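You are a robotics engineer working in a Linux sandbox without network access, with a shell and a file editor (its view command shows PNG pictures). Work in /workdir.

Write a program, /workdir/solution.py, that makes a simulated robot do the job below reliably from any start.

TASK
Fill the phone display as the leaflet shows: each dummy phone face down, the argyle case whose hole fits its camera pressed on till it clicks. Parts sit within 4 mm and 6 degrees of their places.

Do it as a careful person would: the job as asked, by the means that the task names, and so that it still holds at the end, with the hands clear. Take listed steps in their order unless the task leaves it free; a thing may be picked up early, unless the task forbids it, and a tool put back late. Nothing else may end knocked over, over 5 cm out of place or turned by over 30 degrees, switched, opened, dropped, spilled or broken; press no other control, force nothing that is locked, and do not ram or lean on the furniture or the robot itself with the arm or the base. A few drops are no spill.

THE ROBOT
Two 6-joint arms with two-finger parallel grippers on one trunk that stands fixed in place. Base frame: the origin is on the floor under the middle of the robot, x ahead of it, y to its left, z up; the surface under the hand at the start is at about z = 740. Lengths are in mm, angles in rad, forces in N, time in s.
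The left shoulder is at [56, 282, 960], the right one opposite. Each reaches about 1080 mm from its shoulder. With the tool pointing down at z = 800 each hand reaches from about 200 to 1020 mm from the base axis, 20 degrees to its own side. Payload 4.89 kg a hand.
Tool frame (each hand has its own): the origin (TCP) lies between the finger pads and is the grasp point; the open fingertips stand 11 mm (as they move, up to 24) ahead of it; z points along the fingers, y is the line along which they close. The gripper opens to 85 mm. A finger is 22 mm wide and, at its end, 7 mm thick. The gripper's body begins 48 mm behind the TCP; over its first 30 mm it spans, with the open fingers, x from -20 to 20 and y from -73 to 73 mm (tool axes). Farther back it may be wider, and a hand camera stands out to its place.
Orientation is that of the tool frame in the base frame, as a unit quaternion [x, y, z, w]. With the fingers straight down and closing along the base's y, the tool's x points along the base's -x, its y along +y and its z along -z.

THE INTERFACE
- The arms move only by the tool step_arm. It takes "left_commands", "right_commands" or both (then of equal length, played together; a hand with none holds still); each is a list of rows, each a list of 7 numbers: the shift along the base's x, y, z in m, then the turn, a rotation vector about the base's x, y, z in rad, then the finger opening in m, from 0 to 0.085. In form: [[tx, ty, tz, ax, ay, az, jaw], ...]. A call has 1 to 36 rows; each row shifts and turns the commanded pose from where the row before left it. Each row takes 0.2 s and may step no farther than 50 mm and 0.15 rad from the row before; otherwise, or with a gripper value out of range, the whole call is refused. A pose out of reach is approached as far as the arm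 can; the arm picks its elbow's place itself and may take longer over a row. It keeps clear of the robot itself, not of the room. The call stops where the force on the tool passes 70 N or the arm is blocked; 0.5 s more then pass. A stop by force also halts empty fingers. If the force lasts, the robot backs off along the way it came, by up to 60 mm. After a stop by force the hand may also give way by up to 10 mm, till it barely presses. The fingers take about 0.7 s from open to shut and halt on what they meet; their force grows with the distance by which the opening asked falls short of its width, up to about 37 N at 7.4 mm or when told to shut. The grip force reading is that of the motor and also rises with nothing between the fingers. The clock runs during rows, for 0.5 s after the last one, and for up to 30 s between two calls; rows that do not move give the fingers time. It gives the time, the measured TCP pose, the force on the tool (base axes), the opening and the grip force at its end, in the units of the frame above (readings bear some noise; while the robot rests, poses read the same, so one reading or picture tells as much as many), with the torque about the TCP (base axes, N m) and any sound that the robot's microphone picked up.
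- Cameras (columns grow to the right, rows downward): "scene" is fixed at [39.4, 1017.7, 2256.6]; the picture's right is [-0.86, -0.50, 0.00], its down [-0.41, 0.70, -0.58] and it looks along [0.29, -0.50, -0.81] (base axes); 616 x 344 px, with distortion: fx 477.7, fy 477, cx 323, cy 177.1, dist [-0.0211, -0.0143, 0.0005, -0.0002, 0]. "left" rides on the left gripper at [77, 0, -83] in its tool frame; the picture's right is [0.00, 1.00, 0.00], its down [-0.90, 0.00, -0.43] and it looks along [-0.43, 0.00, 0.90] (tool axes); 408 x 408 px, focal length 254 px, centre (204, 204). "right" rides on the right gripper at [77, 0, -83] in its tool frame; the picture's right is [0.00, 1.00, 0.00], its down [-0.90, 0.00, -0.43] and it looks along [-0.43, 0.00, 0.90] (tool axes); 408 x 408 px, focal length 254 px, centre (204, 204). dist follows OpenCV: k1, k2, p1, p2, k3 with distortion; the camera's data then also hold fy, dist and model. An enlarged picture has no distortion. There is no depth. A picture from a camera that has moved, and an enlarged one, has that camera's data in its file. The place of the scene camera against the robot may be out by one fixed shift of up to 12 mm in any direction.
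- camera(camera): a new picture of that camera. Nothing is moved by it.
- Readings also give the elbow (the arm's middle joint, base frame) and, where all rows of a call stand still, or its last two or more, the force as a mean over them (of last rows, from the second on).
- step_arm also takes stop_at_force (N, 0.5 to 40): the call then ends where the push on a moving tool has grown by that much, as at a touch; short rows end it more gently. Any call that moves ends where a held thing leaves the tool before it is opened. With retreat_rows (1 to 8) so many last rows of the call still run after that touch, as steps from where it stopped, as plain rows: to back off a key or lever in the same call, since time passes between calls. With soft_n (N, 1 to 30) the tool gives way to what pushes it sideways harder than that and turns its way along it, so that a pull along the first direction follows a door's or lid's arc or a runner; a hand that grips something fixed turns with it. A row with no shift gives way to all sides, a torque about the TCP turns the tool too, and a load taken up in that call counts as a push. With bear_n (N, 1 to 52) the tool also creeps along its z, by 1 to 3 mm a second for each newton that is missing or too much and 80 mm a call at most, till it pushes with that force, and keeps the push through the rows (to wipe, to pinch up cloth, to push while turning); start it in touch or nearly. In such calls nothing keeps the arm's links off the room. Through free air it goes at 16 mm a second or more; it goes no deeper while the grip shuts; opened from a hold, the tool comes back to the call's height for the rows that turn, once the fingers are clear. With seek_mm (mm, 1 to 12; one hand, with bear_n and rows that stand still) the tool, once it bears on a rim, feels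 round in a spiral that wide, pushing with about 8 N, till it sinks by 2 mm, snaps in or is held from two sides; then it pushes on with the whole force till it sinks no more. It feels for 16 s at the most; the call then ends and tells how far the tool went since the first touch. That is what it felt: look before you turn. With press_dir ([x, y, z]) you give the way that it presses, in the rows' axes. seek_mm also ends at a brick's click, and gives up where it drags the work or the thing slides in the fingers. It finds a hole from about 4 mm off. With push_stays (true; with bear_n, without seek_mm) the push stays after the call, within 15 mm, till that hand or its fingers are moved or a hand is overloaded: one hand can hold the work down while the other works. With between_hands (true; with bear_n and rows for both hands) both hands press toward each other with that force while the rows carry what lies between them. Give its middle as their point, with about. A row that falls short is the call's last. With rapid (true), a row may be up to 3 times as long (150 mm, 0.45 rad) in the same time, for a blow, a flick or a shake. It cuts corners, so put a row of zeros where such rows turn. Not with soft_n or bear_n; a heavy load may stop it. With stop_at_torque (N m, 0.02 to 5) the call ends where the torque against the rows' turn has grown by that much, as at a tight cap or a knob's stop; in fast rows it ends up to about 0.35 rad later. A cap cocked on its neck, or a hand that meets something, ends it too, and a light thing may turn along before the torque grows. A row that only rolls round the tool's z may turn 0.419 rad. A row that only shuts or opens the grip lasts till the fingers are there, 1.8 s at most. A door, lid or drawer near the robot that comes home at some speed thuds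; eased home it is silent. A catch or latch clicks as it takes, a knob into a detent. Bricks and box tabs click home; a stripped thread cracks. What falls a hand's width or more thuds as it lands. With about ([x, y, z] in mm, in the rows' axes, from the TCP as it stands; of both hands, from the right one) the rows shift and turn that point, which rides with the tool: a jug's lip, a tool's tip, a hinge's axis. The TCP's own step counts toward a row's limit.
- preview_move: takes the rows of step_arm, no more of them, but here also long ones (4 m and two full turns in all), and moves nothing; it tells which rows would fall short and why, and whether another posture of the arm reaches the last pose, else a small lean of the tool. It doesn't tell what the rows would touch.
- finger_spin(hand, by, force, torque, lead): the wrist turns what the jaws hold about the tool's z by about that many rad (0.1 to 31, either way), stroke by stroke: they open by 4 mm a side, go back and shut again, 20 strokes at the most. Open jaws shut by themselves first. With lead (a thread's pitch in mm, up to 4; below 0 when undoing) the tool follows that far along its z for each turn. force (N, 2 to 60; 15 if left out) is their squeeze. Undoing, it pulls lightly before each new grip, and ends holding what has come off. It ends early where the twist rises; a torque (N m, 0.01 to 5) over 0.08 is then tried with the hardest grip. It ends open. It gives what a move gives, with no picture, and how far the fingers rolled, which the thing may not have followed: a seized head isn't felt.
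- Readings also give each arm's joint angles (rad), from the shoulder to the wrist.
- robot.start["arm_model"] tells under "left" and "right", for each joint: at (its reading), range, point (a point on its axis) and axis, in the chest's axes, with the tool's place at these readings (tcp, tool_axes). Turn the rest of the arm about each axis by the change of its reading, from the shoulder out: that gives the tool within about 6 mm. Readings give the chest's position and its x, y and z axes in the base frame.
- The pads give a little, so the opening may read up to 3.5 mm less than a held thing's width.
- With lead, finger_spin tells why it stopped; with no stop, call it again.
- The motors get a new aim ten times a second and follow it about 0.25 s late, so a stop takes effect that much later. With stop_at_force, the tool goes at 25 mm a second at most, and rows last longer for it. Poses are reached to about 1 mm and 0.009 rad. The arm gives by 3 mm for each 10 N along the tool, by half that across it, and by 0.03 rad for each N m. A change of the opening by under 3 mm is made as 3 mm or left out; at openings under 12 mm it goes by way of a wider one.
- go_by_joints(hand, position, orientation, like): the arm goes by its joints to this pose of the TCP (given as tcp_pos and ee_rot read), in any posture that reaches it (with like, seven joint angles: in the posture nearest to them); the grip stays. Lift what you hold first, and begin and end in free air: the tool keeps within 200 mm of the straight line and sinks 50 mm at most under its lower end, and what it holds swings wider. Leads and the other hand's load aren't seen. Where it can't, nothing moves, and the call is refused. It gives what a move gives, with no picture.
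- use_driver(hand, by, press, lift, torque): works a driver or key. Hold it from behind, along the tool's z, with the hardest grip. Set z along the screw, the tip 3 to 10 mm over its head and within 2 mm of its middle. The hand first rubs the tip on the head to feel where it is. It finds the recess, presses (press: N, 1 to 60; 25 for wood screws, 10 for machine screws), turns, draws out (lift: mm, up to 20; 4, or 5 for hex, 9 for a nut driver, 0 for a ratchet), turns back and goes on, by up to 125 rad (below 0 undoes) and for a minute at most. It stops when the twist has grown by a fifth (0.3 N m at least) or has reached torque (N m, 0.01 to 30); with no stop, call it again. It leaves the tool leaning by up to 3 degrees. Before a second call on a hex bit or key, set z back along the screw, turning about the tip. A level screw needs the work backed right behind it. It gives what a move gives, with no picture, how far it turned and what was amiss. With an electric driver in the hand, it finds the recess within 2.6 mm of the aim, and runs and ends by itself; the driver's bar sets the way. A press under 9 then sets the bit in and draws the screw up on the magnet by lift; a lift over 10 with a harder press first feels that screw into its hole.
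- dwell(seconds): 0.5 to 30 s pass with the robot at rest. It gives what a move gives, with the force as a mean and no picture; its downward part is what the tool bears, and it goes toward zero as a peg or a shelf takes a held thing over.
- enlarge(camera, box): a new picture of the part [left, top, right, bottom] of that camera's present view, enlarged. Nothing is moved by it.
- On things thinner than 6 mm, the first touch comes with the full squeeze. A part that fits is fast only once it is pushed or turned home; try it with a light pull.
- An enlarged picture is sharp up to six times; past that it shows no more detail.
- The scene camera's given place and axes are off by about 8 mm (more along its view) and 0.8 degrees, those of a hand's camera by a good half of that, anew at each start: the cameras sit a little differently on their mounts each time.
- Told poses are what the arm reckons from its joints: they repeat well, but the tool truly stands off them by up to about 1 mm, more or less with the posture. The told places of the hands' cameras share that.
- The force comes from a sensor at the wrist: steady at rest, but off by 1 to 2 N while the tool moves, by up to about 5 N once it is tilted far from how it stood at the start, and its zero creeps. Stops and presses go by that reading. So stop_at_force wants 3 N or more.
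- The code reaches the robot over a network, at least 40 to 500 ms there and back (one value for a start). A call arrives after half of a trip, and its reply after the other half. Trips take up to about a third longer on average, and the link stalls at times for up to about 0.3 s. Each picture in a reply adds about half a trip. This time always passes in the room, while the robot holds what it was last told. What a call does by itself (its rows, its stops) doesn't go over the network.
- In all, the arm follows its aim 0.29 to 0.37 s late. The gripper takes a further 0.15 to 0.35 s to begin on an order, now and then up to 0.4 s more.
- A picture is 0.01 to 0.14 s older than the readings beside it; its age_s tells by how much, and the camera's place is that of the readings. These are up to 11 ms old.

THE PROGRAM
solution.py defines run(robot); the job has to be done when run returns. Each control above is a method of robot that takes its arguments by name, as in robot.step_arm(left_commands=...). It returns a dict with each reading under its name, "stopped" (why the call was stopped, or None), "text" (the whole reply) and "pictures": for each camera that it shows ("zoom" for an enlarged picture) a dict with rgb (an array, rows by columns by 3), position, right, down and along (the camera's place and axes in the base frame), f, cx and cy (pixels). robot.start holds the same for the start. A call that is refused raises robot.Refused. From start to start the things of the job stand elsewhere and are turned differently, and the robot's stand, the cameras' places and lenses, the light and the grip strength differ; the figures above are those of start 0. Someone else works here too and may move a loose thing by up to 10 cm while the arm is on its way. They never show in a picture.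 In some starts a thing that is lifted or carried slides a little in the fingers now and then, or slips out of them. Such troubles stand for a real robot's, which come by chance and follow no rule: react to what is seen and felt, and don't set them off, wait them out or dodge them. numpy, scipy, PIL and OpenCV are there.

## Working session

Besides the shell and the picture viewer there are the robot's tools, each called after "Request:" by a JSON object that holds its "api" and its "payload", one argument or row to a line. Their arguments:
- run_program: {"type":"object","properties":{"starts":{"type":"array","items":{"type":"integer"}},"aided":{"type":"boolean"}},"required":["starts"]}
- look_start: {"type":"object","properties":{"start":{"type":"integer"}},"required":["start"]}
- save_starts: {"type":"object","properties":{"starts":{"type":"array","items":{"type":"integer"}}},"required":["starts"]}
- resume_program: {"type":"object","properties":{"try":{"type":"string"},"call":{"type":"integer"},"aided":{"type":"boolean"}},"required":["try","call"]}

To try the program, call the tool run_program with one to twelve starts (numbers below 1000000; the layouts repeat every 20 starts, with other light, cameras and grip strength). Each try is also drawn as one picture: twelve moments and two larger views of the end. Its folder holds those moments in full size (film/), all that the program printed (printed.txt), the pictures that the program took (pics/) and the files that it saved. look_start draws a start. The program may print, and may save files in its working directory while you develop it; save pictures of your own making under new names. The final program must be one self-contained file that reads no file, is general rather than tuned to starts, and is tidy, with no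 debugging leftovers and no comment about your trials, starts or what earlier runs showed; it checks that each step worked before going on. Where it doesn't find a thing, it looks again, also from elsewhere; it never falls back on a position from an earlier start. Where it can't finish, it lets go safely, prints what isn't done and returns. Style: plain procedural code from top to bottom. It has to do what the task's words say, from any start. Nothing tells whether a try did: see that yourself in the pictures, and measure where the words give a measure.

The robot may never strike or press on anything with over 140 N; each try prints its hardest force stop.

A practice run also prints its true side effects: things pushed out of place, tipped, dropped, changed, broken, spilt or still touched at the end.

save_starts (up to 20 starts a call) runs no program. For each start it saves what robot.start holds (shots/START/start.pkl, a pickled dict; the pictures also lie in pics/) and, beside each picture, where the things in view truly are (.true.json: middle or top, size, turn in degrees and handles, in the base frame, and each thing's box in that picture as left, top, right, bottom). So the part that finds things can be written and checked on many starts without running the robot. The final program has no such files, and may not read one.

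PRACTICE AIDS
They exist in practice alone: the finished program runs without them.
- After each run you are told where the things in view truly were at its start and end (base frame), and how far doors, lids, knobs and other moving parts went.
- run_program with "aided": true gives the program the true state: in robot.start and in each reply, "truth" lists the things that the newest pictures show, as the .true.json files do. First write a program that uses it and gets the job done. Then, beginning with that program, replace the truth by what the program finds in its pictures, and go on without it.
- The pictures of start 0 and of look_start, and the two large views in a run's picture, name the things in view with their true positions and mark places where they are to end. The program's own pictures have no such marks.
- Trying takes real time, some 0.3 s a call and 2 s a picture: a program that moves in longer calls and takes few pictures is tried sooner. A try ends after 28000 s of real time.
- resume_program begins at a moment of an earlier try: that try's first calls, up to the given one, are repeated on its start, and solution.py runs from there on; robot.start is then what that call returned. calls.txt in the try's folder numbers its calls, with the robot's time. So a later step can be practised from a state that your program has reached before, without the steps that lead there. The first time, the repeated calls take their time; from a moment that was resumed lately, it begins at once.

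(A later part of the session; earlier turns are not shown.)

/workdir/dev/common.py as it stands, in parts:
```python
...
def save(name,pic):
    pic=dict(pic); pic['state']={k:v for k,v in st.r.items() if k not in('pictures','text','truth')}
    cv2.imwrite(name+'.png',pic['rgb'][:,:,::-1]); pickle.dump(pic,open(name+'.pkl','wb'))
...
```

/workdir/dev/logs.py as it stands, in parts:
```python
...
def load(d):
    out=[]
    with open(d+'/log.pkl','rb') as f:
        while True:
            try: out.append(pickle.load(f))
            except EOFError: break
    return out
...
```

Request:
{"api": "run_program", "payload": {
  "starts": [364700,375021,386342,397663,408984]
}}

```text
start 364700: the program ran to its end; ended at 852 s after 438 calls; force stops 0; side effects: none; picture: runs/039_start364700/film.png
truly, at the start (base frame, mm): white dummy phone middle [603.0, 247.0, 755.0], turned -87.0 degrees; gold dummy phone middle [614.0, 566.0, 753.0], turned -71.0 degrees; black dummy phone middle [603.0, 161.0, 755.0], turned -92.0 degrees; green dummy phone middle [569.0, 422.0, 755.0], turned -96.0 degrees; red dummy phone middle [603.0, 333.0, 755.0], turned -89.0 degrees; small grey argyle case middle [603.0, -103.0, 754.0], turned -87.0 degrees; small blue argyle case middle [619.0, -372.0, 751.0], turned -6.0 degrees; small pink argyle case middle [603.0, 69.0, 754.0], turned -92.0 degrees; small purple argyle case middle [597.0, -225.0, 754.0], turned 1.0 degrees; small clear argyle case middle [603.0, -17.0, 754.0], turned -88.0 degrees; phone work mat middle [695.0, 115.0, 744.0], turned -90.0 degrees; phone display middle [773.0, 115.0, 755.0], turned -90.0 degrees
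truly, at the end (base frame, mm): black dummy phone middle [780.0, 114.0, 764.0], turned -90.0 degrees; green dummy phone middle [780.0, 30.0, 764.0], turned -90.0 degrees; red dummy phone middle [780.0, -55.0, 764.0], turned -90.0 degrees; small grey argyle case middle [780.0, 285.0, 764.0], turned -90.0 degrees; small blue argyle case middle [780.0, 200.0, 764.0], turned -90.0 degrees; small pink argyle case middle [780.0, 114.0, 764.0], turned -90.0 degrees; small purple argyle case middle [780.0, 30.0, 764.0], turned -90.0 degrees; small clear argyle case middle [780.0, -55.0, 764.0], turned -90.0 degrees
The display is filled.

start 375021: the program ran to its end; ended at 624 s after 413 calls; force stops 0; side effects: none; picture: runs/039_start375021/film.png
truly, at the start (base frame, mm): white dummy phone middle [303.0, 247.0, 755.0], turned -87.0 degrees; gold dummy phone middle [293.0, 580.0, 752.0], turned 121.0 degrees; black dummy phone middle [303.0, 161.0, 755.0], turned -92.0 degrees; green dummy phone middle [303.0, 419.0, 755.0], turned -93.0 degrees; red dummy phone middle [282.0, 346.0, 755.0], turned -89.0 degrees; small grey argyle case middle [303.0, -103.0, 754.0], turned -87.0 degrees; small blue argyle case middle [290.0, -293.0, 754.0], turned -134.0 degrees; small pink argyle case middle [303.0, 69.0, 754.0], turned -92.0 degrees; small purple argyle case middle [303.0, -189.0, 754.0], turned -91.0 degrees; small clear argyle case middle [303.0, -17.0, 754.0], turned -88.0 degrees; blue polishing cloth middle [659.0, 624.0, 758.0], its own corners [[599.0, 697.0, 749.0], [637.0, 615.0, 741.0], [646.0, 569.0, 744.0], [712.0, 704.0, 741.0]], 26% lying open; leaflet middle [690.0, 115.0, 873.0], turned -90.0 degrees; phone display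 middle [473.0, 115.0, 755.0], turned -90.0 degrees
truly, at the end (base frame, mm): gold dummy phone middle [480.0, 199.0, 764.0], turned -90.0 degrees; black dummy phone middle [480.0, 115.0, 764.0], turned -90.0 degrees; green dummy phone middle [480.0, 30.0, 764.0], turned -90.0 degrees; red dummy phone middle [480.0, -55.0, 764.0], turned -90.0 degrees; small grey argyle case middle [481.0, 285.0, 764.0], turned -90.0 degrees; small blue argyle case middle [480.0, 199.0, 764.0], turned -90.0 degrees; small pink argyle case middle [480.0, 115.0, 764.0], turned -90.0 degrees; small purple argyle case middle [480.0, 30.0, 764.0], turned -90.0 degrees; small clear argyle case middle [480.0, -55.0, 764.0], turned -90.0 degrees
The display is filled.

start 386342: the program ran to its end; ended at 772 s after 448 calls; force stops 0; side effects: none; picture: runs/039_start386342/film.png
truly, at the start (base frame, mm): white dummy phone middle [353.0, 97.0, 755.0], turned -87.0 degrees; gold dummy phone middle [333.0, 411.0, 754.0], turned -106.0 degrees; black dummy phone middle [353.0, 11.0, 755.0], turned -92.0 degrees; green dummy phone middle [353.0, 269.0, 755.0], turned -93.0 degrees; red dummy phone middle [353.0, 183.0, 755.0], turned -89.0 degrees; small grey argyle case middle [353.0, -253.0, 754.0], turned -87.0 degrees; small blue argyle case middle [386.0, -500.0, 752.0], turned 54.0 degrees; small pink argyle case middle [353.0, -81.0, 754.0], turned -92.0 degrees; small purple argyle case middle [353.0, -339.0, 754.0], turned -91.0 degrees; small clear argyle case middle [353.0, -167.0, 754.0], turned -88.0 degrees; leaflet middle [740.0, -35.0, 873.0], turned -90.0 degrees; phone display middle [523.0, -35.0, 755.0], turned -90.0 degrees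; phone work mat middle [445.0, -35.0, 744.0], turned -90.0 degrees
truly, at the end (base frame, mm): white dummy phone middle [530.0, 136.0, 764.0], turned -90.0 degrees; gold dummy phone middle [530.0, 50.0, 764.0], turned -90.0 degrees; black dummy phone middle [530.0, -35.0, 764.0], turned -90.0 degrees; green dummy phone middle [530.0, -120.0, 764.0], turned -90.0 degrees; red dummy phone middle [531.0, -205.0, 764.0], turned -90.0 degrees; small grey argyle case middle [530.0, 136.0, 764.0], turned -90.0 degrees; small blue argyle case middle [530.0, 50.0, 764.0], turned -90.0 degrees; small pink argyle case middle [530.0, -35.0, 764.0], turned -90.0 degrees; small purple argyle case middle [530.0, -120.0, 764.0], turned -90.0 degrees; small clear argyle case middle [531.0, -205.0, 764.0], turned -90.0 degrees
green phone: it does not lie as it did
The display is filled.

start 397663: the program ran to its end; ended at 754 s after 446 calls; force stops 0; side effects: none; picture: runs/039_start397663/film.png
truly, at the start (base frame, mm): white dummy phone middle [703.0, 247.0, 755.0], turned -87.0 degrees; gold dummy phone middle [748.0, 540.0, 755.0], turned -159.0 degrees; black dummy phone middle [703.0, 161.0, 755.0], turned -92.0 degrees; green dummy phone middle [703.0, 419.0, 755.0], turned -93.0 degrees; red dummy phone middle [703.0, 333.0, 755.0], turned -89.0 degrees; small grey argyle case middle [664.0, -107.0, 754.0], turned -89.0 degrees; small blue argyle case middle [693.0, -370.0, 751.0], turned 39.0 degrees; small pink argyle case middle [703.0, 69.0, 754.0], turned -92.0 degrees; small purple argyle case middle [703.0, -189.0, 754.0], turned -91.0 degrees; small clear argyle case middle [703.0, -17.0, 754.0], turned -88.0 degrees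; phone work mat middle [795.0, 115.0, 744.0], turned -90.0 degrees
truly, at the end (base frame, mm): gold dummy phone middle [880.0, 200.0, 764.0], turned -90.0 degrees; black dummy phone middle [880.0, 115.0, 764.0], turned -90.0 degrees; green dummy phone middle [880.0, 29.0, 764.0], turned -90.0 degrees; red dummy phone middle [880.0, -55.0, 764.0], turned -90.0 degrees; small grey argyle case middle [881.0, 285.0, 764.0], turned -90.0 degrees; small blue argyle case middle [880.0, 200.0, 764.0], turned -90.0 degrees; small pink argyle case middle [880.0, 115.0, 764.0], turned -90.0 degrees; small purple argyle case middle [880.0, 29.0, 764.0], turned -90.0 degrees; small clear argyle case middle [880.0, -55.0, 764.0], turned -90.0 degrees
The display is filled.

start 408984: the program ran to its end; ended at 768 s after 441 calls; force stops 0; side effects: none; picture: runs/039_start408984/film.png
truly, at the start (base frame, mm): white dummy phone middle [603.0, 247.0, 755.0], turned -87.0 degrees; gold dummy phone middle [665.0, 522.0, 755.0], turned 126.0 degrees; black dummy phone middle [603.0, 161.0, 755.0], turned -92.0 degrees; green dummy phone middle [603.0, 419.0, 755.0], turned -93.0 degrees; red dummy phone middle [603.0, 333.0, 755.0], turned -89.0 degrees; small grey argyle case middle [603.0, -103.0, 754.0], turned -87.0 degrees; small blue argyle case middle [596.0, -342.0, 752.0], turned 99.0 degrees; small pink argyle case middle [603.0, 69.0, 754.0], turned -92.0 degrees; small purple argyle case middle [579.0, -219.0, 754.0], turned 149.0 degrees; small clear argyle case middle [603.0, -17.0, 754.0], turned -88.0 degrees; phone work mat middle [695.0, 115.0, 744.0], turned -90.0 degrees; phone display middle [773.0, 115.0, 755.0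], turned -90.0 degrees; leaflet middle [990.0, 115.0, 873.0], turned -90.0 degrees
truly, at the end (base frame, mm): black dummy phone middle [780.0, 115.0, 764.0], turned -90.0 degrees; green dummy phone middle [780.0, 30.0, 764.0], turned -90.0 degrees; red dummy phone middle [781.0, -55.0, 764.0], turned -90.0 degrees; small grey argyle case middle [780.0, 286.0, 764.0], turned -90.0 degrees; small blue argyle case middle [780.0, 200.0, 764.0], turned -90.0 degrees; small pink argyle case middle [780.0, 115.0, 764.0], turned -90.0 degrees; small purple argyle case middle [780.0, 30.0, 764.0], turned -90.0 degrees; small clear argyle case middle [781.0, -55.0, 764.0], turned -90.0 degrees
The display is filled.
```

View /workdir/runs/039_start364700/film.png

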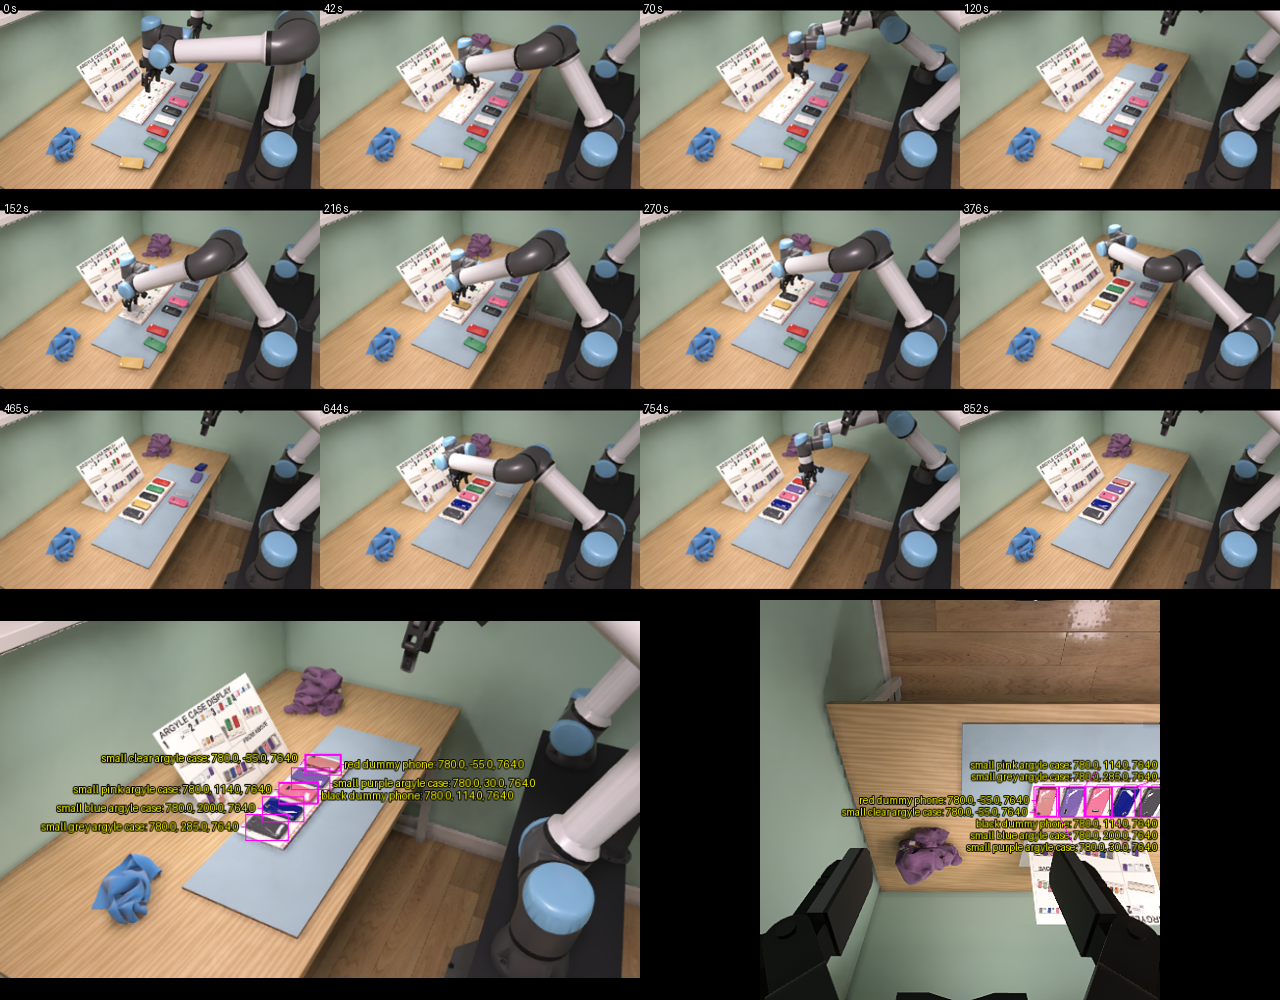

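```bash
cd /workdir; ls runs/039_start364700 runs/039_start364700/film; for d in runs/039_*; do echo $d; grep -c snap $d/calls.txt; ls $d/pics | tail -2; done
```

```text
runs/039_start364700:
calls.txt
film
film.png
pics
printed.txt
solution.py

runs/039_start364700/film:
00_0s.png
01_42s.png
02_70s.png
03_120s.png
04_152s.png
05_216s.png
06_270s.png
07_376s.png
08_465s.png
09_644s.png
10_754s.png
11_852s.png
runs/039_start364700
0
487_left.json
487_left.png
runs/039_start375021
0
457_right.json
457_right.png
runs/039_start386342
0
495_right.json
495_right.png
runs/039_start397663
0
491_right.json
491_right.png
runs/039_start408984
0
486_left.json
486_left.png
```

Request:
{"api": "run_program", "payload": {
  "starts": [419305,430626,441947,452268,463589]
}}

```text
start 419305: the program ran to its end; ended at 805 s after 430 calls; force stops 0; side effects: none; picture: runs/040_start419305/film.png
truly, at the start (base frame, mm): white dummy phone middle [303.0, 197.0, 755.0], turned -87.0 degrees; gold dummy phone middle [388.0, 484.0, 755.0], turned -151.0 degrees; black dummy phone middle [303.0, 111.0, 755.0], turned -92.0 degrees; green dummy phone middle [265.0, 371.0, 755.0], turned 98.0 degrees; red dummy phone middle [303.0, 283.0, 755.0], turned -89.0 degrees; small blue argyle case middle [331.0, -380.0, 754.0], turned -167.0 degrees; small pink argyle case middle [303.0, 19.0, 754.0], turned -92.0 degrees; small purple argyle case middle [303.0, -239.0, 754.0], turned -91.0 degrees; leaflet middle [690.0, 65.0, 873.0], turned -90.0 degrees; purple t-shirt middle [718.0, -517.0, 784.0], its own corners (two of the hem, then the upper outer ends) [[812.0, -509.0, 743.0], [708.0, -536.0, 742.0], [799.0, -389.0, 752.0], [787.0, -577.0, 741.0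]], the middle of its top edge [608.0, -485.0, 744.0], 12% lying open; phone display middle [473.0, 65.0, 755.0], turned -90.0 degrees; blue polishing cloth middle [658.0, 574.0, 758.0], its own corners [[599.0, 647.0, 749.0], [637.0, 565.0, 741.0], [646.0, 519.0, 744.0], [712.0, 654.0, 741.0]], 26% lying open; phone work mat middle [395.0, 65.0, 744.0], turned -90.0 degrees
truly, at the end (base frame, mm): black dummy phone middle [480.0, 65.0, 764.0], turned -90.0 degrees; green dummy phone middle [480.0, -20.0, 764.0], turned -90.0 degrees; red dummy phone middle [480.0, -105.0, 764.0], turned -90.0 degrees; small grey argyle case middle [480.0, 235.0, 764.0], turned -90.0 degrees; small blue argyle case middle [481.0, 150.0, 764.0], turned -90.0 degrees; small pink argyle case middle [480.0, 65.0, 764.0], turned -90.0 degrees; small purple argyle case middle [480.0, -20.0, 764.0], turned -90.0 degrees; small clear argyle case middle [480.0, -105.0, 764.0], turned -90.0 degrees
grey case: it does not lie as it did
The display is filled.

start 430626: the program ran to its end; ended at 769 s after 426 calls; force stops 0; side effects: none; picture: runs/040_start430626/film.png
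truly, at the start (base frame, mm): white dummy phone middle [403.0, 247.0, 755.0], turned -87.0 degrees; gold dummy phone middle [446.0, 566.0, 754.0], turned 22.0 degrees; black dummy phone middle [403.0, 161.0, 755.0], turned -92.0 degrees; green dummy phone middle [403.0, 419.0, 755.0], turned -93.0 degrees; red dummy phone middle [403.0, 333.0, 755.0], turned -89.0 degrees; small grey argyle case middle [403.0, -103.0, 754.0], turned -87.0 degrees; small blue argyle case middle [348.0, -320.0, 753.0], turned -44.0 degrees; small pink argyle case middle [403.0, 69.0, 754.0], turned -92.0 degrees; small purple argyle case middle [403.0, -189.0, 754.0], turned -91.0 degrees; small clear argyle case middle [371.0, -21.0, 754.0], turned 95.0 degrees; leaflet middle [790.0, 115.0, 873.0], turned -90.0 degrees; blue polishing cloth middle [759.0, 624.0, 758.0], its own corners [[699.0, 697.0, 749.0], [737.0, 615.0, 741.0], [746.0, 569.0, 744.0], [812.0, 704.0, 741.0]], 26% lying open; phone display middle [573.0, 115.0, 755.0], turned -90.0 degrees; phone work mat middle [495.0, 115.0, 744.0], turned -90.0 degrees
truly, at the end (base frame, mm): black dummy phone middle [580.0, 114.0, 764.0], turned -90.0 degrees; green dummy phone middle [580.0, 30.0, 764.0], turned -90.0 degrees; red dummy phone middle [580.0, -55.0, 764.0], turned -90.0 degrees; small grey argyle case middle [581.0, 285.0, 764.0], turned -90.0 degrees; small blue argyle case middle [580.0, 200.0, 764.0], turned -90.0 degrees; small pink argyle case middle [580.0, 114.0, 764.0], turned -90.0 degrees; small purple argyle case middle [580.0, 30.0, 764.0], turned -90.0 degrees; small clear argyle case middle [580.0, -55.0, 764.0], turned -90.0 degrees
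black phone: it does not lie as it did
The display is filled.

start 441947: the program ran to its end; ended at 680 s after 460 calls; force stops 0; side effects: none; picture: runs/040_start441947/film.png
truly, at the start (base frame, mm): white dummy phone middle [403.0, 147.0, 755.0], turned -87.0 degrees; gold dummy phone middle [491.0, 438.0, 755.0], turned -162.0 degrees; black dummy phone middle [403.0, 61.0, 755.0], turned -92.0 degrees; green dummy phone middle [403.0, 319.0, 755.0], turned -93.0 degrees; red dummy phone middle [403.0, 233.0, 755.0], turned -89.0 degrees; small grey argyle case middle [403.0, -203.0, 754.0], turned -87.0 degrees; small blue argyle case middle [378.0, -432.0, 753.0], turned 111.0 degrees; small pink argyle case middle [403.0, -31.0, 754.0], turned -92.0 degrees; small purple argyle case middle [415.0, -309.0, 754.0], turned -77.0 degrees; small clear argyle case middle [403.0, -117.0, 754.0], turned -88.0 degrees; phone display middle [573.0, 15.0, 755.0], turned -90.0 degrees; phone work mat middle [495.0, 15.0, 744.0], turned -90.0 degrees; leaflet middle [832.0, 2.0, 873.0], turned -88.0 degrees; purple t-shirt middle [819.0, -567.0, 784.0], its own corners (two of the hem, then the upper outer ends) [[912.0, -559.0, 743.0], [808.0, -586.0, 742.0], [899.0, -439.0, 752.0], [887.0, -627.0, 741.0]], the middle of its top edge [708.0, -535.0, 744.0], 12% lying open; blue polishing cloth middle [758.0, 524.0, 758.0], its own corners [[699.0, 597.0, 749.0], [737.0, 515.0, 741.0], [746.0, 469.0, 744.0], [812.0, 604.0, 741.0]], 26% lying open
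truly, at the end (base frame, mm): white dummy phone middle [581.0, 186.0, 764.0], turned -90.0 degrees; gold dummy phone middle [580.0, 101.0, 764.0], turned -90.0 degrees; black dummy phone middle [580.0, 16.0, 764.0], turned -90.0 degrees; green dummy phone middle [580.0, -70.0, 764.0], turned -90.0 degrees; red dummy phone middle [580.0, -154.0, 764.0], turned -90.0 degrees; small grey argyle case middle [581.0, 186.0, 764.0], turned -90.0 degrees; small blue argyle case middle [580.0, 101.0, 764.0], turned -90.0 degrees; small pink argyle case middle [580.0, 16.0, 764.0], turned -90.0 degrees; small purple argyle case middle [580.0, -70.0, 764.0], turned -89.0 degrees; small clear argyle case middle [580.0, -154.0, 764.0], turned -90.0 degrees
gold phone: the left arm was stopped: stopped in row 7 (left hand): the held thing left the tool; the commanded pose is now the measured one
gold phone: the left arm was stopped: stopped in row 6 (left hand): the held thing left the tool; the commanded pose is now the measured one
The display is filled.

start 452268: the program ran to its end; ended at 746 s after 435 calls; force stops 0; side effects: none; picture: runs/040_start452268/film.png
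truly, at the start (base frame, mm): white dummy phone middle [403.0, 247.0, 755.0], turned -87.0 degrees; gold dummy phone middle [418.0, 594.0, 752.0], turned -151.0 degrees; black dummy phone middle [403.0, 161.0, 755.0], turned -92.0 degrees; green dummy phone middle [403.0, 419.0, 755.0], turned -93.0 degrees; red dummy phone middle [403.0, 333.0, 755.0], turned -89.0 degrees; small grey argyle case middle [403.0, -103.0, 754.0], turned -87.0 degrees; small blue argyle case middle [365.0, -297.0, 754.0], turned -167.0 degrees; small pink argyle case middle [403.0, 69.0, 754.0], turned -92.0 degrees; small purple argyle case middle [403.0, -189.0, 754.0], turned -91.0 degrees; small clear argyle case middle [403.0, -17.0, 754.0], turned -88.0 degrees; blue polishing cloth middle [759.0, 624.0, 758.0], its own corners [[699.0, 697.0, 749.0], [737.0, 615.0, 741.0], [746.0, 569.0, 744.0], [812.0, 704.0, 741.0]], 26% lying open; phone display middle [573.0, 115.0, 755.0], turned -90.0 degrees; phone work mat middle [495.0, 115.0, 744.0], turned -90.0 degrees; leaflet middle [790.0, 115.0, 873.0], turned -90.0 degrees
truly, at the end (base frame, mm): black dummy phone middle [580.0, 115.0, 764.0], turned -90.0 degrees; green dummy phone middle [580.0, 30.0, 764.0], turned -90.0 degrees; red dummy phone middle [580.0, -55.0, 764.0], turned -90.0 degrees; small grey argyle case middle [580.0, 286.0, 764.0], turned -90.0 degrees; small blue argyle case middle [580.0, 201.0, 764.0], turned -90.0 degrees; small pink argyle case middle [580.0, 115.0, 764.0], turned -90.0 degrees; small purple argyle case middle [580.0, 30.0, 764.0], turned -90.0 degrees; small clear argyle case middle [580.0, -55.0, 764.0], turned -90.0 degrees
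pink case: it does not lie as it did
The display is filled.

start 463589: the program ran to its end; ended at 778 s after 457 calls; force stops 0; side effects: none; picture: runs/040_start463589/film.png
truly, at the start (base frame, mm): white dummy phone middle [403.0, 247.0, 755.0], turned -87.0 degrees; gold dummy phone middle [313.0, 539.0, 752.0], turned 179.0 degrees; black dummy phone middle [403.0, 161.0, 755.0], turned -92.0 degrees; green dummy phone middle [403.0, 419.0, 755.0], turned -93.0 degrees; red dummy phone middle [403.0, 333.0, 755.0], turned -89.0 degrees; small grey argyle case middle [403.0, -103.0, 754.0], turned -87.0 degrees; small blue argyle case middle [382.0, -310.0, 754.0], turned 165.0 degrees; small pink argyle case middle [403.0, 69.0, 754.0], turned -92.0 degrees; small purple argyle case middle [403.0, -189.0, 754.0], turned -91.0 degrees; small clear argyle case middle [403.0, -17.0, 754.0], turned -88.0 degrees; blue polishing cloth middle [759.0, 624.0, 758.0], its own corners [[699.0, 697.0, 749.0], [737.0, 615.0, 741.0], [746.0, 569.0, 744.0], [812.0, 704.0, 741.0]], 26% lying open; leaflet middle [790.0, 115.0, 873.0], turned -90.0 degrees; purple t-shirt middle [818.0, -468.0, 784.0], its own corners (two of the hem, then the upper outer ends) [[912.0, -460.0, 743.0], [808.0, -487.0, 742.0], [899.0, -339.0, 752.0], [887.0, -527.0, 741.0]], the middle of its top edge [708.0, -436.0, 744.0], 12% lying open; phone display middle [573.0, 115.0, 755.0], turned -90.0 degrees; phone work mat middle [495.0, 115.0, 744.0], turned -90.0 degrees
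truly, at the end (base frame, mm): black dummy phone middle [581.0, 115.0, 764.0], turned -90.0 degrees; green dummy phone middle [580.0, 30.0, 764.0], turned -90.0 degrees; red dummy phone middle [581.0, -55.0, 764.0], turned -90.0 degrees; small grey argyle case middle [581.0, 285.0, 764.0], turned -90.0 degrees; small blue argyle case middle [580.0, 201.0, 764.0], turned -90.0 degrees; small pink argyle case middle [581.0, 115.0, 764.0], turned -90.0 degrees; small purple argyle case middle [580.0, 30.0, 764.0], turned -90.0 degrees; small clear argyle case middle [581.0, -55.0, 764.0], turned -90.0 degrees
green phone: the left arm was stopped: stopped in row 9 (left hand): the held thing left the tool; the commanded pose is now the measured one
purple case: the right arm was stopped: stopped in row 7 (right hand): the held thing left the tool; the commanded pose is now the measured one
The display is filled.
```

```bash
cd /workdir; cmp solution.py dev/final_v4.py && for d in runs/039_* runs/040_*; do cmp solution.py $d/solution.py && echo "$d same: $(tr '\n' '|' < $d/printed.txt | cut -c1-200)"; done
```

```text
runs/039_start364700 same: The display is filled.|
runs/039_start375021 same: The display is filled.|
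runs/039_start386342 same: green phone: it does not lie as it did|The display is filled.|
runs/039_start397663 same: The display is filled.|
runs/039_start408984 same: The display is filled.|
runs/040_start419305 same: grey case: it does not lie as it did|The display is filled.|
runs/040_start430626 same: black phone: it does not lie as it did|The display is filled.|
runs/040_start441947 same: gold phone: the left arm was stopped: stopped in row 7 (left hand): the held thing left the tool; the commanded pose is now the measured one|gold phone: the left arm was stopped: stopped in row 6 (lef
runs/040_start452268 same: pink case: it does not lie as it did|The display is filled.|
runs/040_start463589 same: green phone: the left arm was stopped: stopped in row 9 (left hand): the held thing left the tool; the commanded pose is now the measured one|purple case: the right arm was stopped: stopped in row 7 (
```

View /workdir/runs/040_start463589/film.png

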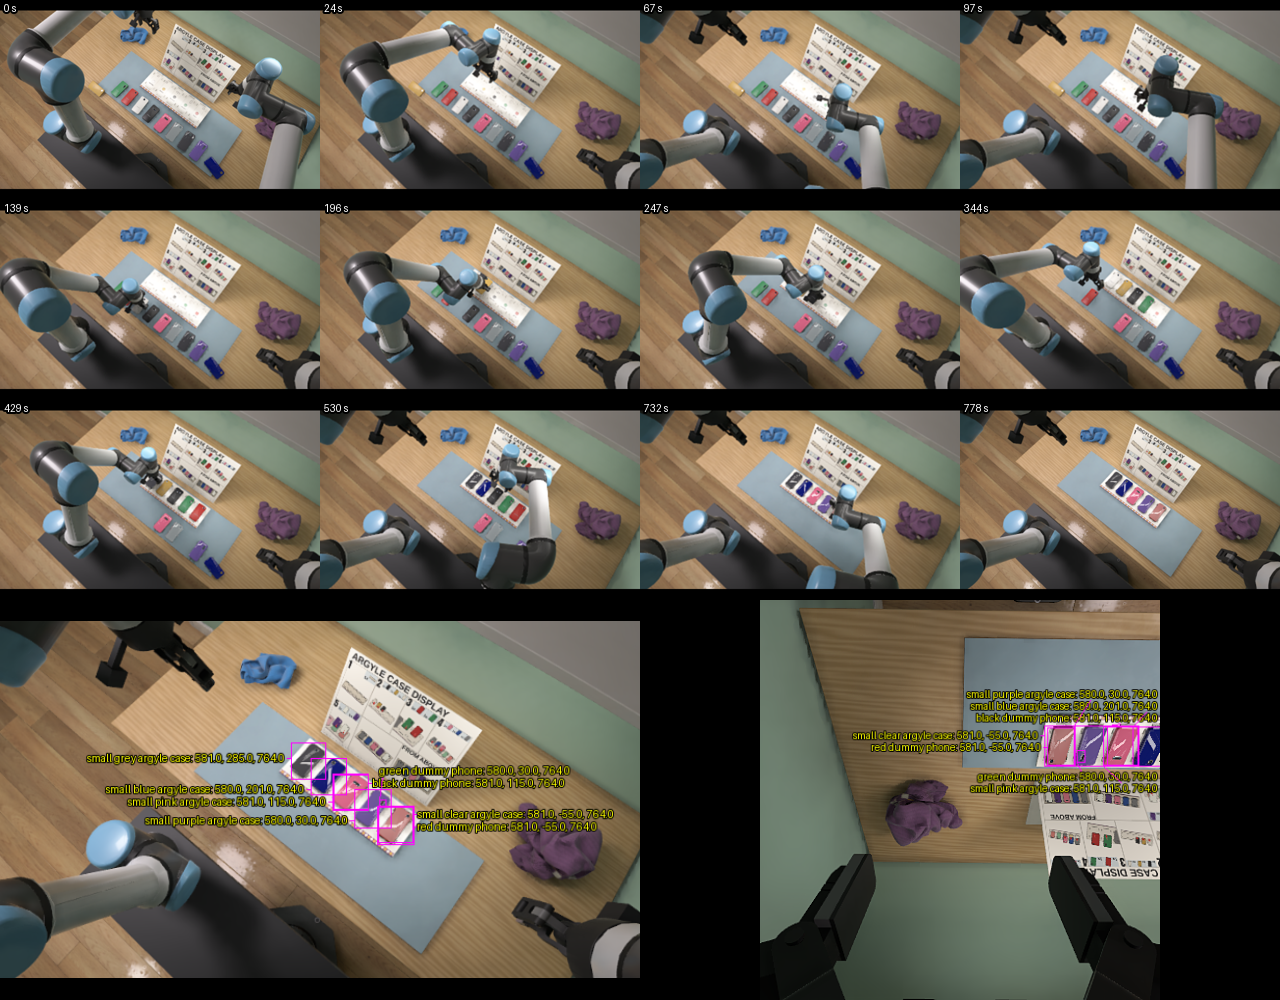

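View /workdir/runs/040_start441947/film.png

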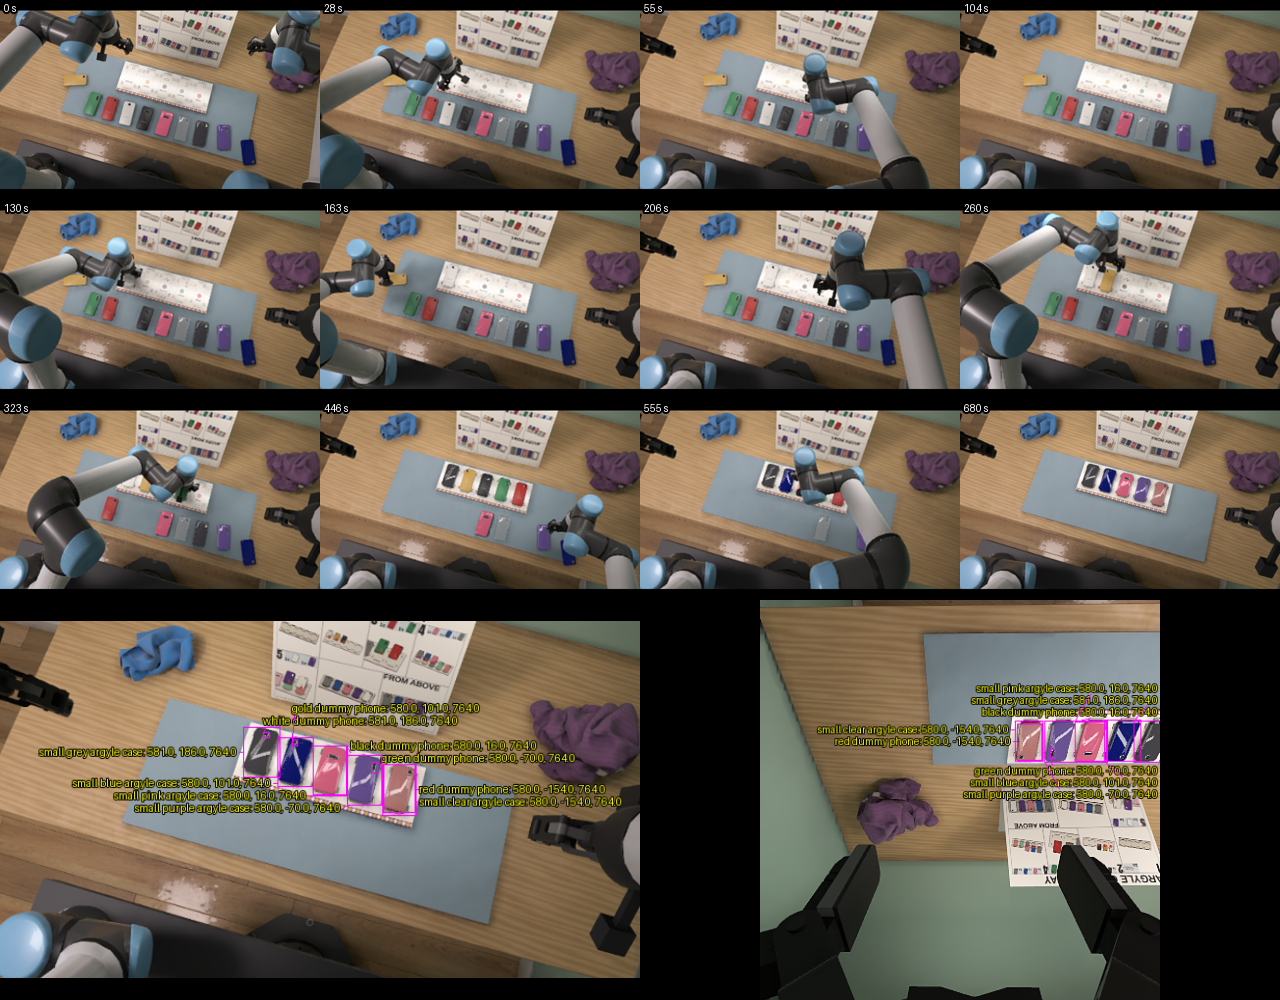

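```bash
cd /workdir; cat > dev/ends.py <<'E'
import glob, json, re
import numpy as np, cv2
from PIL import Image, ImageDraw
runs = {364700:(780,115),375021:(480,115),386342:(530,-35),397663:(880,115),408984:(780,115),
        419305:(480,65),430626:(580,115),441947:(580,15),452268:(580,115),463589:(580,115)}
rows=[]
for s,(x0,y0) in runs.items():
    d=glob.glob(f'runs/0[34][90]_start{s}')[0]
    files=sorted(f for f in glob.glob(d+'/pics/*.png') if 'scene' not in f)[-5:]
    tiles=[]
    for k,f in enumerate(files):
        c=json.load(open(f[:-4]+'.json'))
        im=np.array(Image.open(f).convert('RGB'))
        xs,ys=np.meshgrid(np.linspace(x0+66,x0-66,198),np.linspace(y0+170-85*k+40,y0+170-85*k-40,120),indexing='ij')
        P=np.stack([xs,ys,np.full_like(xs,770.5)],-1)-np.array(c['position'])
        z=P@np.array(c['along'])
        u=c['cx']+c['f']*(P@np.array(c['right']))/z; v=c['cy']+c['f']*(P@np.array(c['down']))/z
        tiles.append(cv2.remap(im,u.astype('f4'),v.astype('f4'),cv2.INTER_CUBIC))
    r=Image.fromarray(np.hstack(tiles)); ImageDraw.Draw(r).text((2,186),str(s),fill=(255,0,0)); rows.append(np.array(r))
M=np.hstack([np.vstack(rows[:5]),np.zeros((990,20,3),'u1'),np.vstack(rows[5:])])
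Image.fromarray(M).save('dev/ends_v4.png')
E
python3 dev/ends.py && echo ok
```

```text
ok
```

```bash
cd /workdir; sed -n 298,600p solution.py
```

```text
# ---------------------------------------------------------------- pictures

def tones(rgb):
    """Log brightness and two colour differences, which shadow and exposure hardly change."""
    return np.log(np.asarray(rgb, np.float32) + 20.0) @ TONE_AXES


def project(view, points):
    """Pixel coordinates (column, row) of points, with the pixels' middles at whole numbers."""
    local = apply(inverse(view["camera"]), points)
    return view["centre"] + view["f"] * local[..., :2] / np.maximum(local[..., 2:], 1.0)


def unproject(view, pixels, z):
    """Where the rays through these pixels meet the level plane at height z."""
    flat = (np.asarray(pixels, float) - view["centre"]) / view["f"]
    rays = np.concatenate([flat, np.ones_like(flat[..., :1])], -1) @ view["camera"][:3, :3].T
    eye = view["camera"][:3, 3]
    return eye + rays * (z - eye[2]) / np.minimum(rays[..., 2:], -0.05)


def sample(view, layer, points):
    """The picture's layer at these points (rows x columns x 3), and which of them are in view."""
    pixels = project(view, points).astype(np.float32)
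    values = cv2.remap(view[layer], pixels, None, cv2.INTER_LINEAR, borderMode=cv2.BORDER_REPLICATE)
    return values, cv2.remap(view["free"], pixels, None, cv2.INTER_NEAREST) > 0


def grid(pose, half_x, half_y, step):
    xs, ys = (np.arange(-round(half / step), round(half / step) + 1) * step for half in (half_x, half_y))
    return apply(pose, np.stack(np.broadcast_arrays(xs[:, None], ys[None, :], 0.0), -1))


def blot_out(view, points):
    """Mark the outline of a convex body as hiding whatever lies behind it."""
    hull = cv2.convexHull(np.clip(project(view, points), -5000, 5000).round().astype(np.int32))
    cv2.fillConvexPoly(view["free"], hull, 0)


def blot_out_gripper(view, width):
    tip, inner = fingertip(width), width / 2
    for side in (1, -1):
        pad = [(12, inner - 0.5, inner + 8, tip + 1), (12, inner - 0.5, inner + 12, tip - 38)]
        finger = [(14, inner + 5, inner + 15, tip - 18), (15, inner - 1, inner + 28, tip - 45)]
        links = [(20, inner - 2, inner + 30, tip - 42), (20, inner - 15, 66, -55)]
        for sections in (pad, finger, links):
            corners = [(sign * x, side * y, z) for x, near, far, z in sections
                       for y in (near, far) for sign in (1, -1)]
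            blot_out(view, apply(view["tool"], corners))
    body = list(itertools.product((-20, 20), (-45, 45), (-55, -75)))
    blot_out(view, apply(view["tool"], body))


def footprints(job, leave_out=None):
    """The top and half size of the display and of each part whose place is known."""
    parts = [(pose @ shift(z=13.0), shape(name)[:2]) for name, pose in job["parts"].items() if name != leave_out]
    return parts + [(job["display"], PLATE_HALF)]


def look(job, hand):
    picture = job["robot"].camera(camera=hand)["pictures"][hand]
    told = shift(*picture["position"])
    told[:3, :3] = Rotation.from_matrix(np.array([picture[k] for k in ("right", "down", "along")]).T).as_matrix()
    rgb = np.ascontiguousarray(picture["rgb"], np.float32)
    smooth = cv2.GaussianBlur(rgb, (0, 0), 0.6)
    view = {"told": told, "camera": told @ nudge(job["mount"][hand]), "tool": tool(job, hand),
            "f": float(picture["f"]), "centre": np.array([picture["cx"], picture["cy"]]) - 0.5,
            "rgb": rgb, "smooth": smooth, "tones": tones(smooth), "free": np.full(rgb.shape[:2], 255, np.uint8)}
    blot_out_gripper(view, opening(job, hand))
    if job["mat"] is not None:
        spots = grid(job["mat"], MAT_HALF[0] - 15, MAT_HALF[1] - 15, 6.0)
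        values, seen = sample(view, "tones", spots)
        for pose, half in footprints(job):
            seen &= outside(pose, half, spots) > 10.0
        if seen.sum() > 40:
            job["mat tone"][hand] = np.median(values[seen], 0)
    view["tones"] -= job["mat tone"][hand]
    return view


def viewpoint(job, hand, target, height, yaw=0.0, leans=(0, 10, 20, 30, 40)):
    """A pose in reach that shows the target clear of the fingers, from as nearly above as can be."""
    for lean in leans:
        pose = turn("z", yaw) @ turn("y", CAMERA_LEAN - 12 - lean) @ DOWN
        eye = target + apply(turn("z", yaw) @ turn("y", -lean), [0, 0, height])
        pose[:3, 3] = eye - pose[:3, :3] @ CAMERA_IN_TOOL
        if in_reach(job, hand, pose):
            return pose
    return None


def lookout(job, target, height, hands):
    """The first of these hands that can get a steep view of the target, with its pose; or None."""
    for leans, hand in itertools.product(((0, 10, 20), (-10, 30, 40, 50)), hands):
        pose = viewpoint(job, hand, target, height, 0.0, leans)
        if pose is not None:
            return hand, pose
    return None


def look_at(job, target, height, hand=None):
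    """Take a picture of the target: with this hand if it can, else with the nearer one."""
    hands = sorted(HANDS, key=lambda h: (h != hand, np.linalg.norm(target - job["shoulder"][h])))
    choice = lookout(job, target, height, hands)
    if choice is None:
        raise Trouble("no camera can get a view of it")
    travel(job, *choice)
    return look(job, choice[0])


# ---------------------------------------------------------------- the display

def pocket(index):
    return shift(POCKET_X, POCKET_PITCH * (2 - index))


def display_print(points):
    """The colours of the empty display and the mat round it, at points in the display's frame."""
    x, y = points[..., 0], points[..., 1]
    rgb = np.empty(x.shape + (3,), np.float32)
    rgb[:] = (205, 197, 192)
    band = x < -64.3
    diamond = abs(x + 69.9) / 5.6 + abs((y + 5) % 10 - 5) / 5.0 < 1
    rgb[band & ~diamond] = (115, 62, 108)
    rgb[band & diamond & ((y + 5) % 20 > 10)] = (190, 130, 45)
    dots = [(195, 190, 192), (190, 150, 75), (30, 28, 32), (60, 135, 85), (170, 40, 35)]
    for index, colour in enumerate(dots):
        radius = np.hypot(x - 1.3, y - pocket(index)[1, 3])
        rgb[radius < 10.2] = (80, 75, 75)
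        rgb[radius < 9.8] = colour
    rgb[(abs(x) > PLATE_HALF[0]) | (abs(y) > PLATE_HALF[1])] = MAT_COLOUR
    return rgb


def print_patch(x, y, half_x, half_y, step):
    fine = display_print(grid(shift(x, y), half_x, half_y, step / 4))
    return np.ascontiguousarray(cv2.GaussianBlur(fine, (0, 0), 3.0)[::4, ::4])


def spot_display(view, seated_parts):
    """Match the display, with what is seated in it, against a picture from afar; give the match and the pose."""
    step, z = 4.0, TABLE_Z + MAT_THICKNESS + PLATE_THICKNESS
    model = tones(print_patch(0, 0, 88, 240, step))
    spots = grid(np.eye(4), 88, 240, step)
    for name in sorted(seated_parts, key=list(TONES).index):
        model[outside(pocket(place_of(name)), shape(name)[:2], spots) < 0] = tones(MAT_COLOUR) + TONES[name]
    best = (-1.0, None)
    for yaw in range(-44, 45, 2):
        area = level(650.0, view["tool"][1, 3] / 2, z, yaw)
        points = grid(area, 560, 720, step)
        image, seen = sample(view, "tones", points)
        image[~seen] = np.median(image[seen], 0)
        scores = cv2.matchTemplate(image, model, cv2.TM_CCOEFF_NORMED)
        _, score, _, (column, row) = cv2.minMaxLoc(np.nan_to_num(scores))
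        if score > best[0]:
            best = (score, level(*points[row + len(model) // 2, column + model.shape[1] // 2], yaw))
    return best


def peak(scores):
    """The highest score and its place (row, column) to a fraction of a cell, or None at the border."""
    _, score, _, (column, row) = cv2.minMaxLoc(np.nan_to_num(scores))
    if not (0 < row < scores.shape[0] - 1 and 0 < column < scores.shape[1] - 1):
        return 0.0, None
    lines = (scores[row - 1:row + 2, column], scores[row, column - 1:column + 2])
    return score, np.array([row, column]) + [0.5 * (a - c) / min(a - 2 * b + c, -1e-6) for a, b, c in lines]


def relief(rgb):
    """The slopes of brightness and of blue against yellow, which glare and shadow hardly change."""
    return np.concatenate(np.gradient(tones(rgb)[..., ::2], axis=(0, 1)), -1)


def match_print(view, display, slack):
    """Find the dots and pieces of the band near where they should be; give their places and pixels.

    The band repeats every 20 mm, so it takes part only in a narrow search.
    """
    step = 0.5
    patches = [(1.3, pocket(index)[1, 3], 13, 13) for index in range(5)]
    if slack < 10:
        patches += [(-67.0, y, 7, 10) for y in range(-195, 196, 15)]
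    places, pixels = [], []
    for x, y, half_x, half_y in patches:
        image, seen = sample(view, "smooth", grid(display @ shift(x, y), half_x + slack, half_y + slack, step))
        model = print_patch(x, y, half_x, half_y, step)
        score, cell = peak(cv2.matchTemplate(relief(image), relief(model), cv2.TM_CCOEFF_NORMED))
        if score < 0.5:
            continue
        row, column = cell.round().astype(int)
        if seen[row:row + model.shape[0], column:column + model.shape[1]].all():
            places.append([x, y, 0.0])
            pixels.append(project(view, apply(display, [*(cell * step - slack + [x, y]), 0.0])))
    return np.reshape(places, (-1, 3)), np.reshape(pixels, (-1, 2))


def calibrate(job, hand):
    """Learn how the hand's camera truly sits on its mount, and where the display is, from several views."""
    display = job["display"]
    target = apply(display, [-40.0, 100.0 * SIDE[hand], 0.0])
    views = []
    for yaw, height, leans in [(0, 260, (0, 10, 20)), (0, 190, (40, 30)), (75, 190, (10, 20, 30, 0)),
                               (-75, 190, (10, 20, 30, 0)), (0, 190, (-10, 0, 10, 20))]:
        for back in (0, 40, 80):
            pose = viewpoint(job, hand, target - [back, 0, 0], height, heading(display) + yaw, leans)
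            if pose is not None:
                travel(job, hand, pose)
                views.append(look(job, hand))
                break
    start = np.r_[job["mount"][hand], display[:3, 3], heading(display)]
    spread = np.r_[5, 5, 5, 0.7, 0.7, 0.7, 50, 50, 10, 10]
    best = start

    def misses(values):
        errors = [0.3 * (values - start) / spread]
        for view, (places, pixels) in zip(views, matches):
            view["camera"] = view["told"] @ nudge(values[:6])
            errors.append((project(view, apply(level(*values[6:]), places)) - pixels).ravel())
        return np.concatenate(errors)

    for slack in (30, 6, 3):
        matches = [match_print(view, level(*best[6:]), slack) for view in views]
        best = least_squares(misses, best, loss="cauchy", f_scale=max(0.4, slack / 10)).x
        errors = abs(misses(best)[len(best):])
    if sum(len(places) >= 5 for places, _ in matches) < 4 or np.median(errors) > 0.5:
        raise Trouble(f"the {hand} camera could not make out the display's print")
    job["mount"][hand], job["display"] = best[:6], level(*best[6:])


def shows_band(job, view):
    """Whether enough of the argyle band is in the picture, in its full width, to measure the display by."""
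    rim = apply(job["display"], [[(-PLATE_HALF[0] - 3.0, y, 0.0) for y in range(-195, 196, 15)]])
    return sample(view, "smooth", rim)[1].sum() >= 6


def track_display(job, view):
    """Measure the display anew by its print in this view; tell whether it was there."""
    start = job["display"]
    spread = np.array([3, 3, 1.5, 2])
    step = np.zeros(4)

    def misses(values):
        errors = project(view, apply(start @ level(*values), places)) - pixels
        return np.r_[errors.ravel(), 0.3 * values / spread]

    for slack in (7, 2):
        places, pixels = match_print(view, start @ level(*step), slack)
        if len(places) < 4:
            return False
        step = least_squares(misses, step, loss="cauchy", f_scale=0.5).x
    if np.median(abs(misses(step))) > 0.6:
        return False
    job["display"] = start @ level(*step)
    return True


def find_display(job):
    """Spot the display from high up, trying other angles if need be."""
    for yaw, pitch in ((0, 0), (0, -15), (30, 0), (30, 10)):
        found = []
        for hand in HANDS:
            go(job, hand, park_pose(hand) @ turn("z", yaw * SIDE[hand]) @ turn("y", pitch), within=5.0)
            found.append(spot_display(look(job, hand), job["done"]))
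        score, display = max(found, key=lambda match: match[0])
        if score > 0.5:
            job["display"] = display
            return
    raise Trouble("the display was not found")


def follow_display(job, view):
    if not track_display(job, view):
        job["display lost"] = True
        raise Trouble("the display is not where it was")


def find_display_again(job):
    """Spot the display anew in case it was moved; what is seated in it has gone along."""
    for hand in HANDS:
        park(job, hand)
    try:
        find_display(job)
    except Trouble as trouble:
        print(f"From afar {trouble}.")
    follow_display(job, look_at(job, apply(job["display"], [-60.0, 0, 0]), 200.0))
    job["display lost"] = False
    job["parts"].update({name: job["display"] @ pocket(place_of(name)) for name in job["done"]})


# ---------------------------------------------------------------- seeing the parts

def shape(name):
    return PHONE_SHAPE if name in PHONES else CASE_SHAPE


def place_of(name):
    return (PHONES + CASES).index(name) % 5


def rounded(half_x, half_y, radius, spacing):
    """Points round a rectangle with rounded corners, and their outward normals."""
    cores, angles = [], []
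    for quarter, signs in enumerate([(1, 1), (-1, 1), (-1, -1), (1, -1)]):
```

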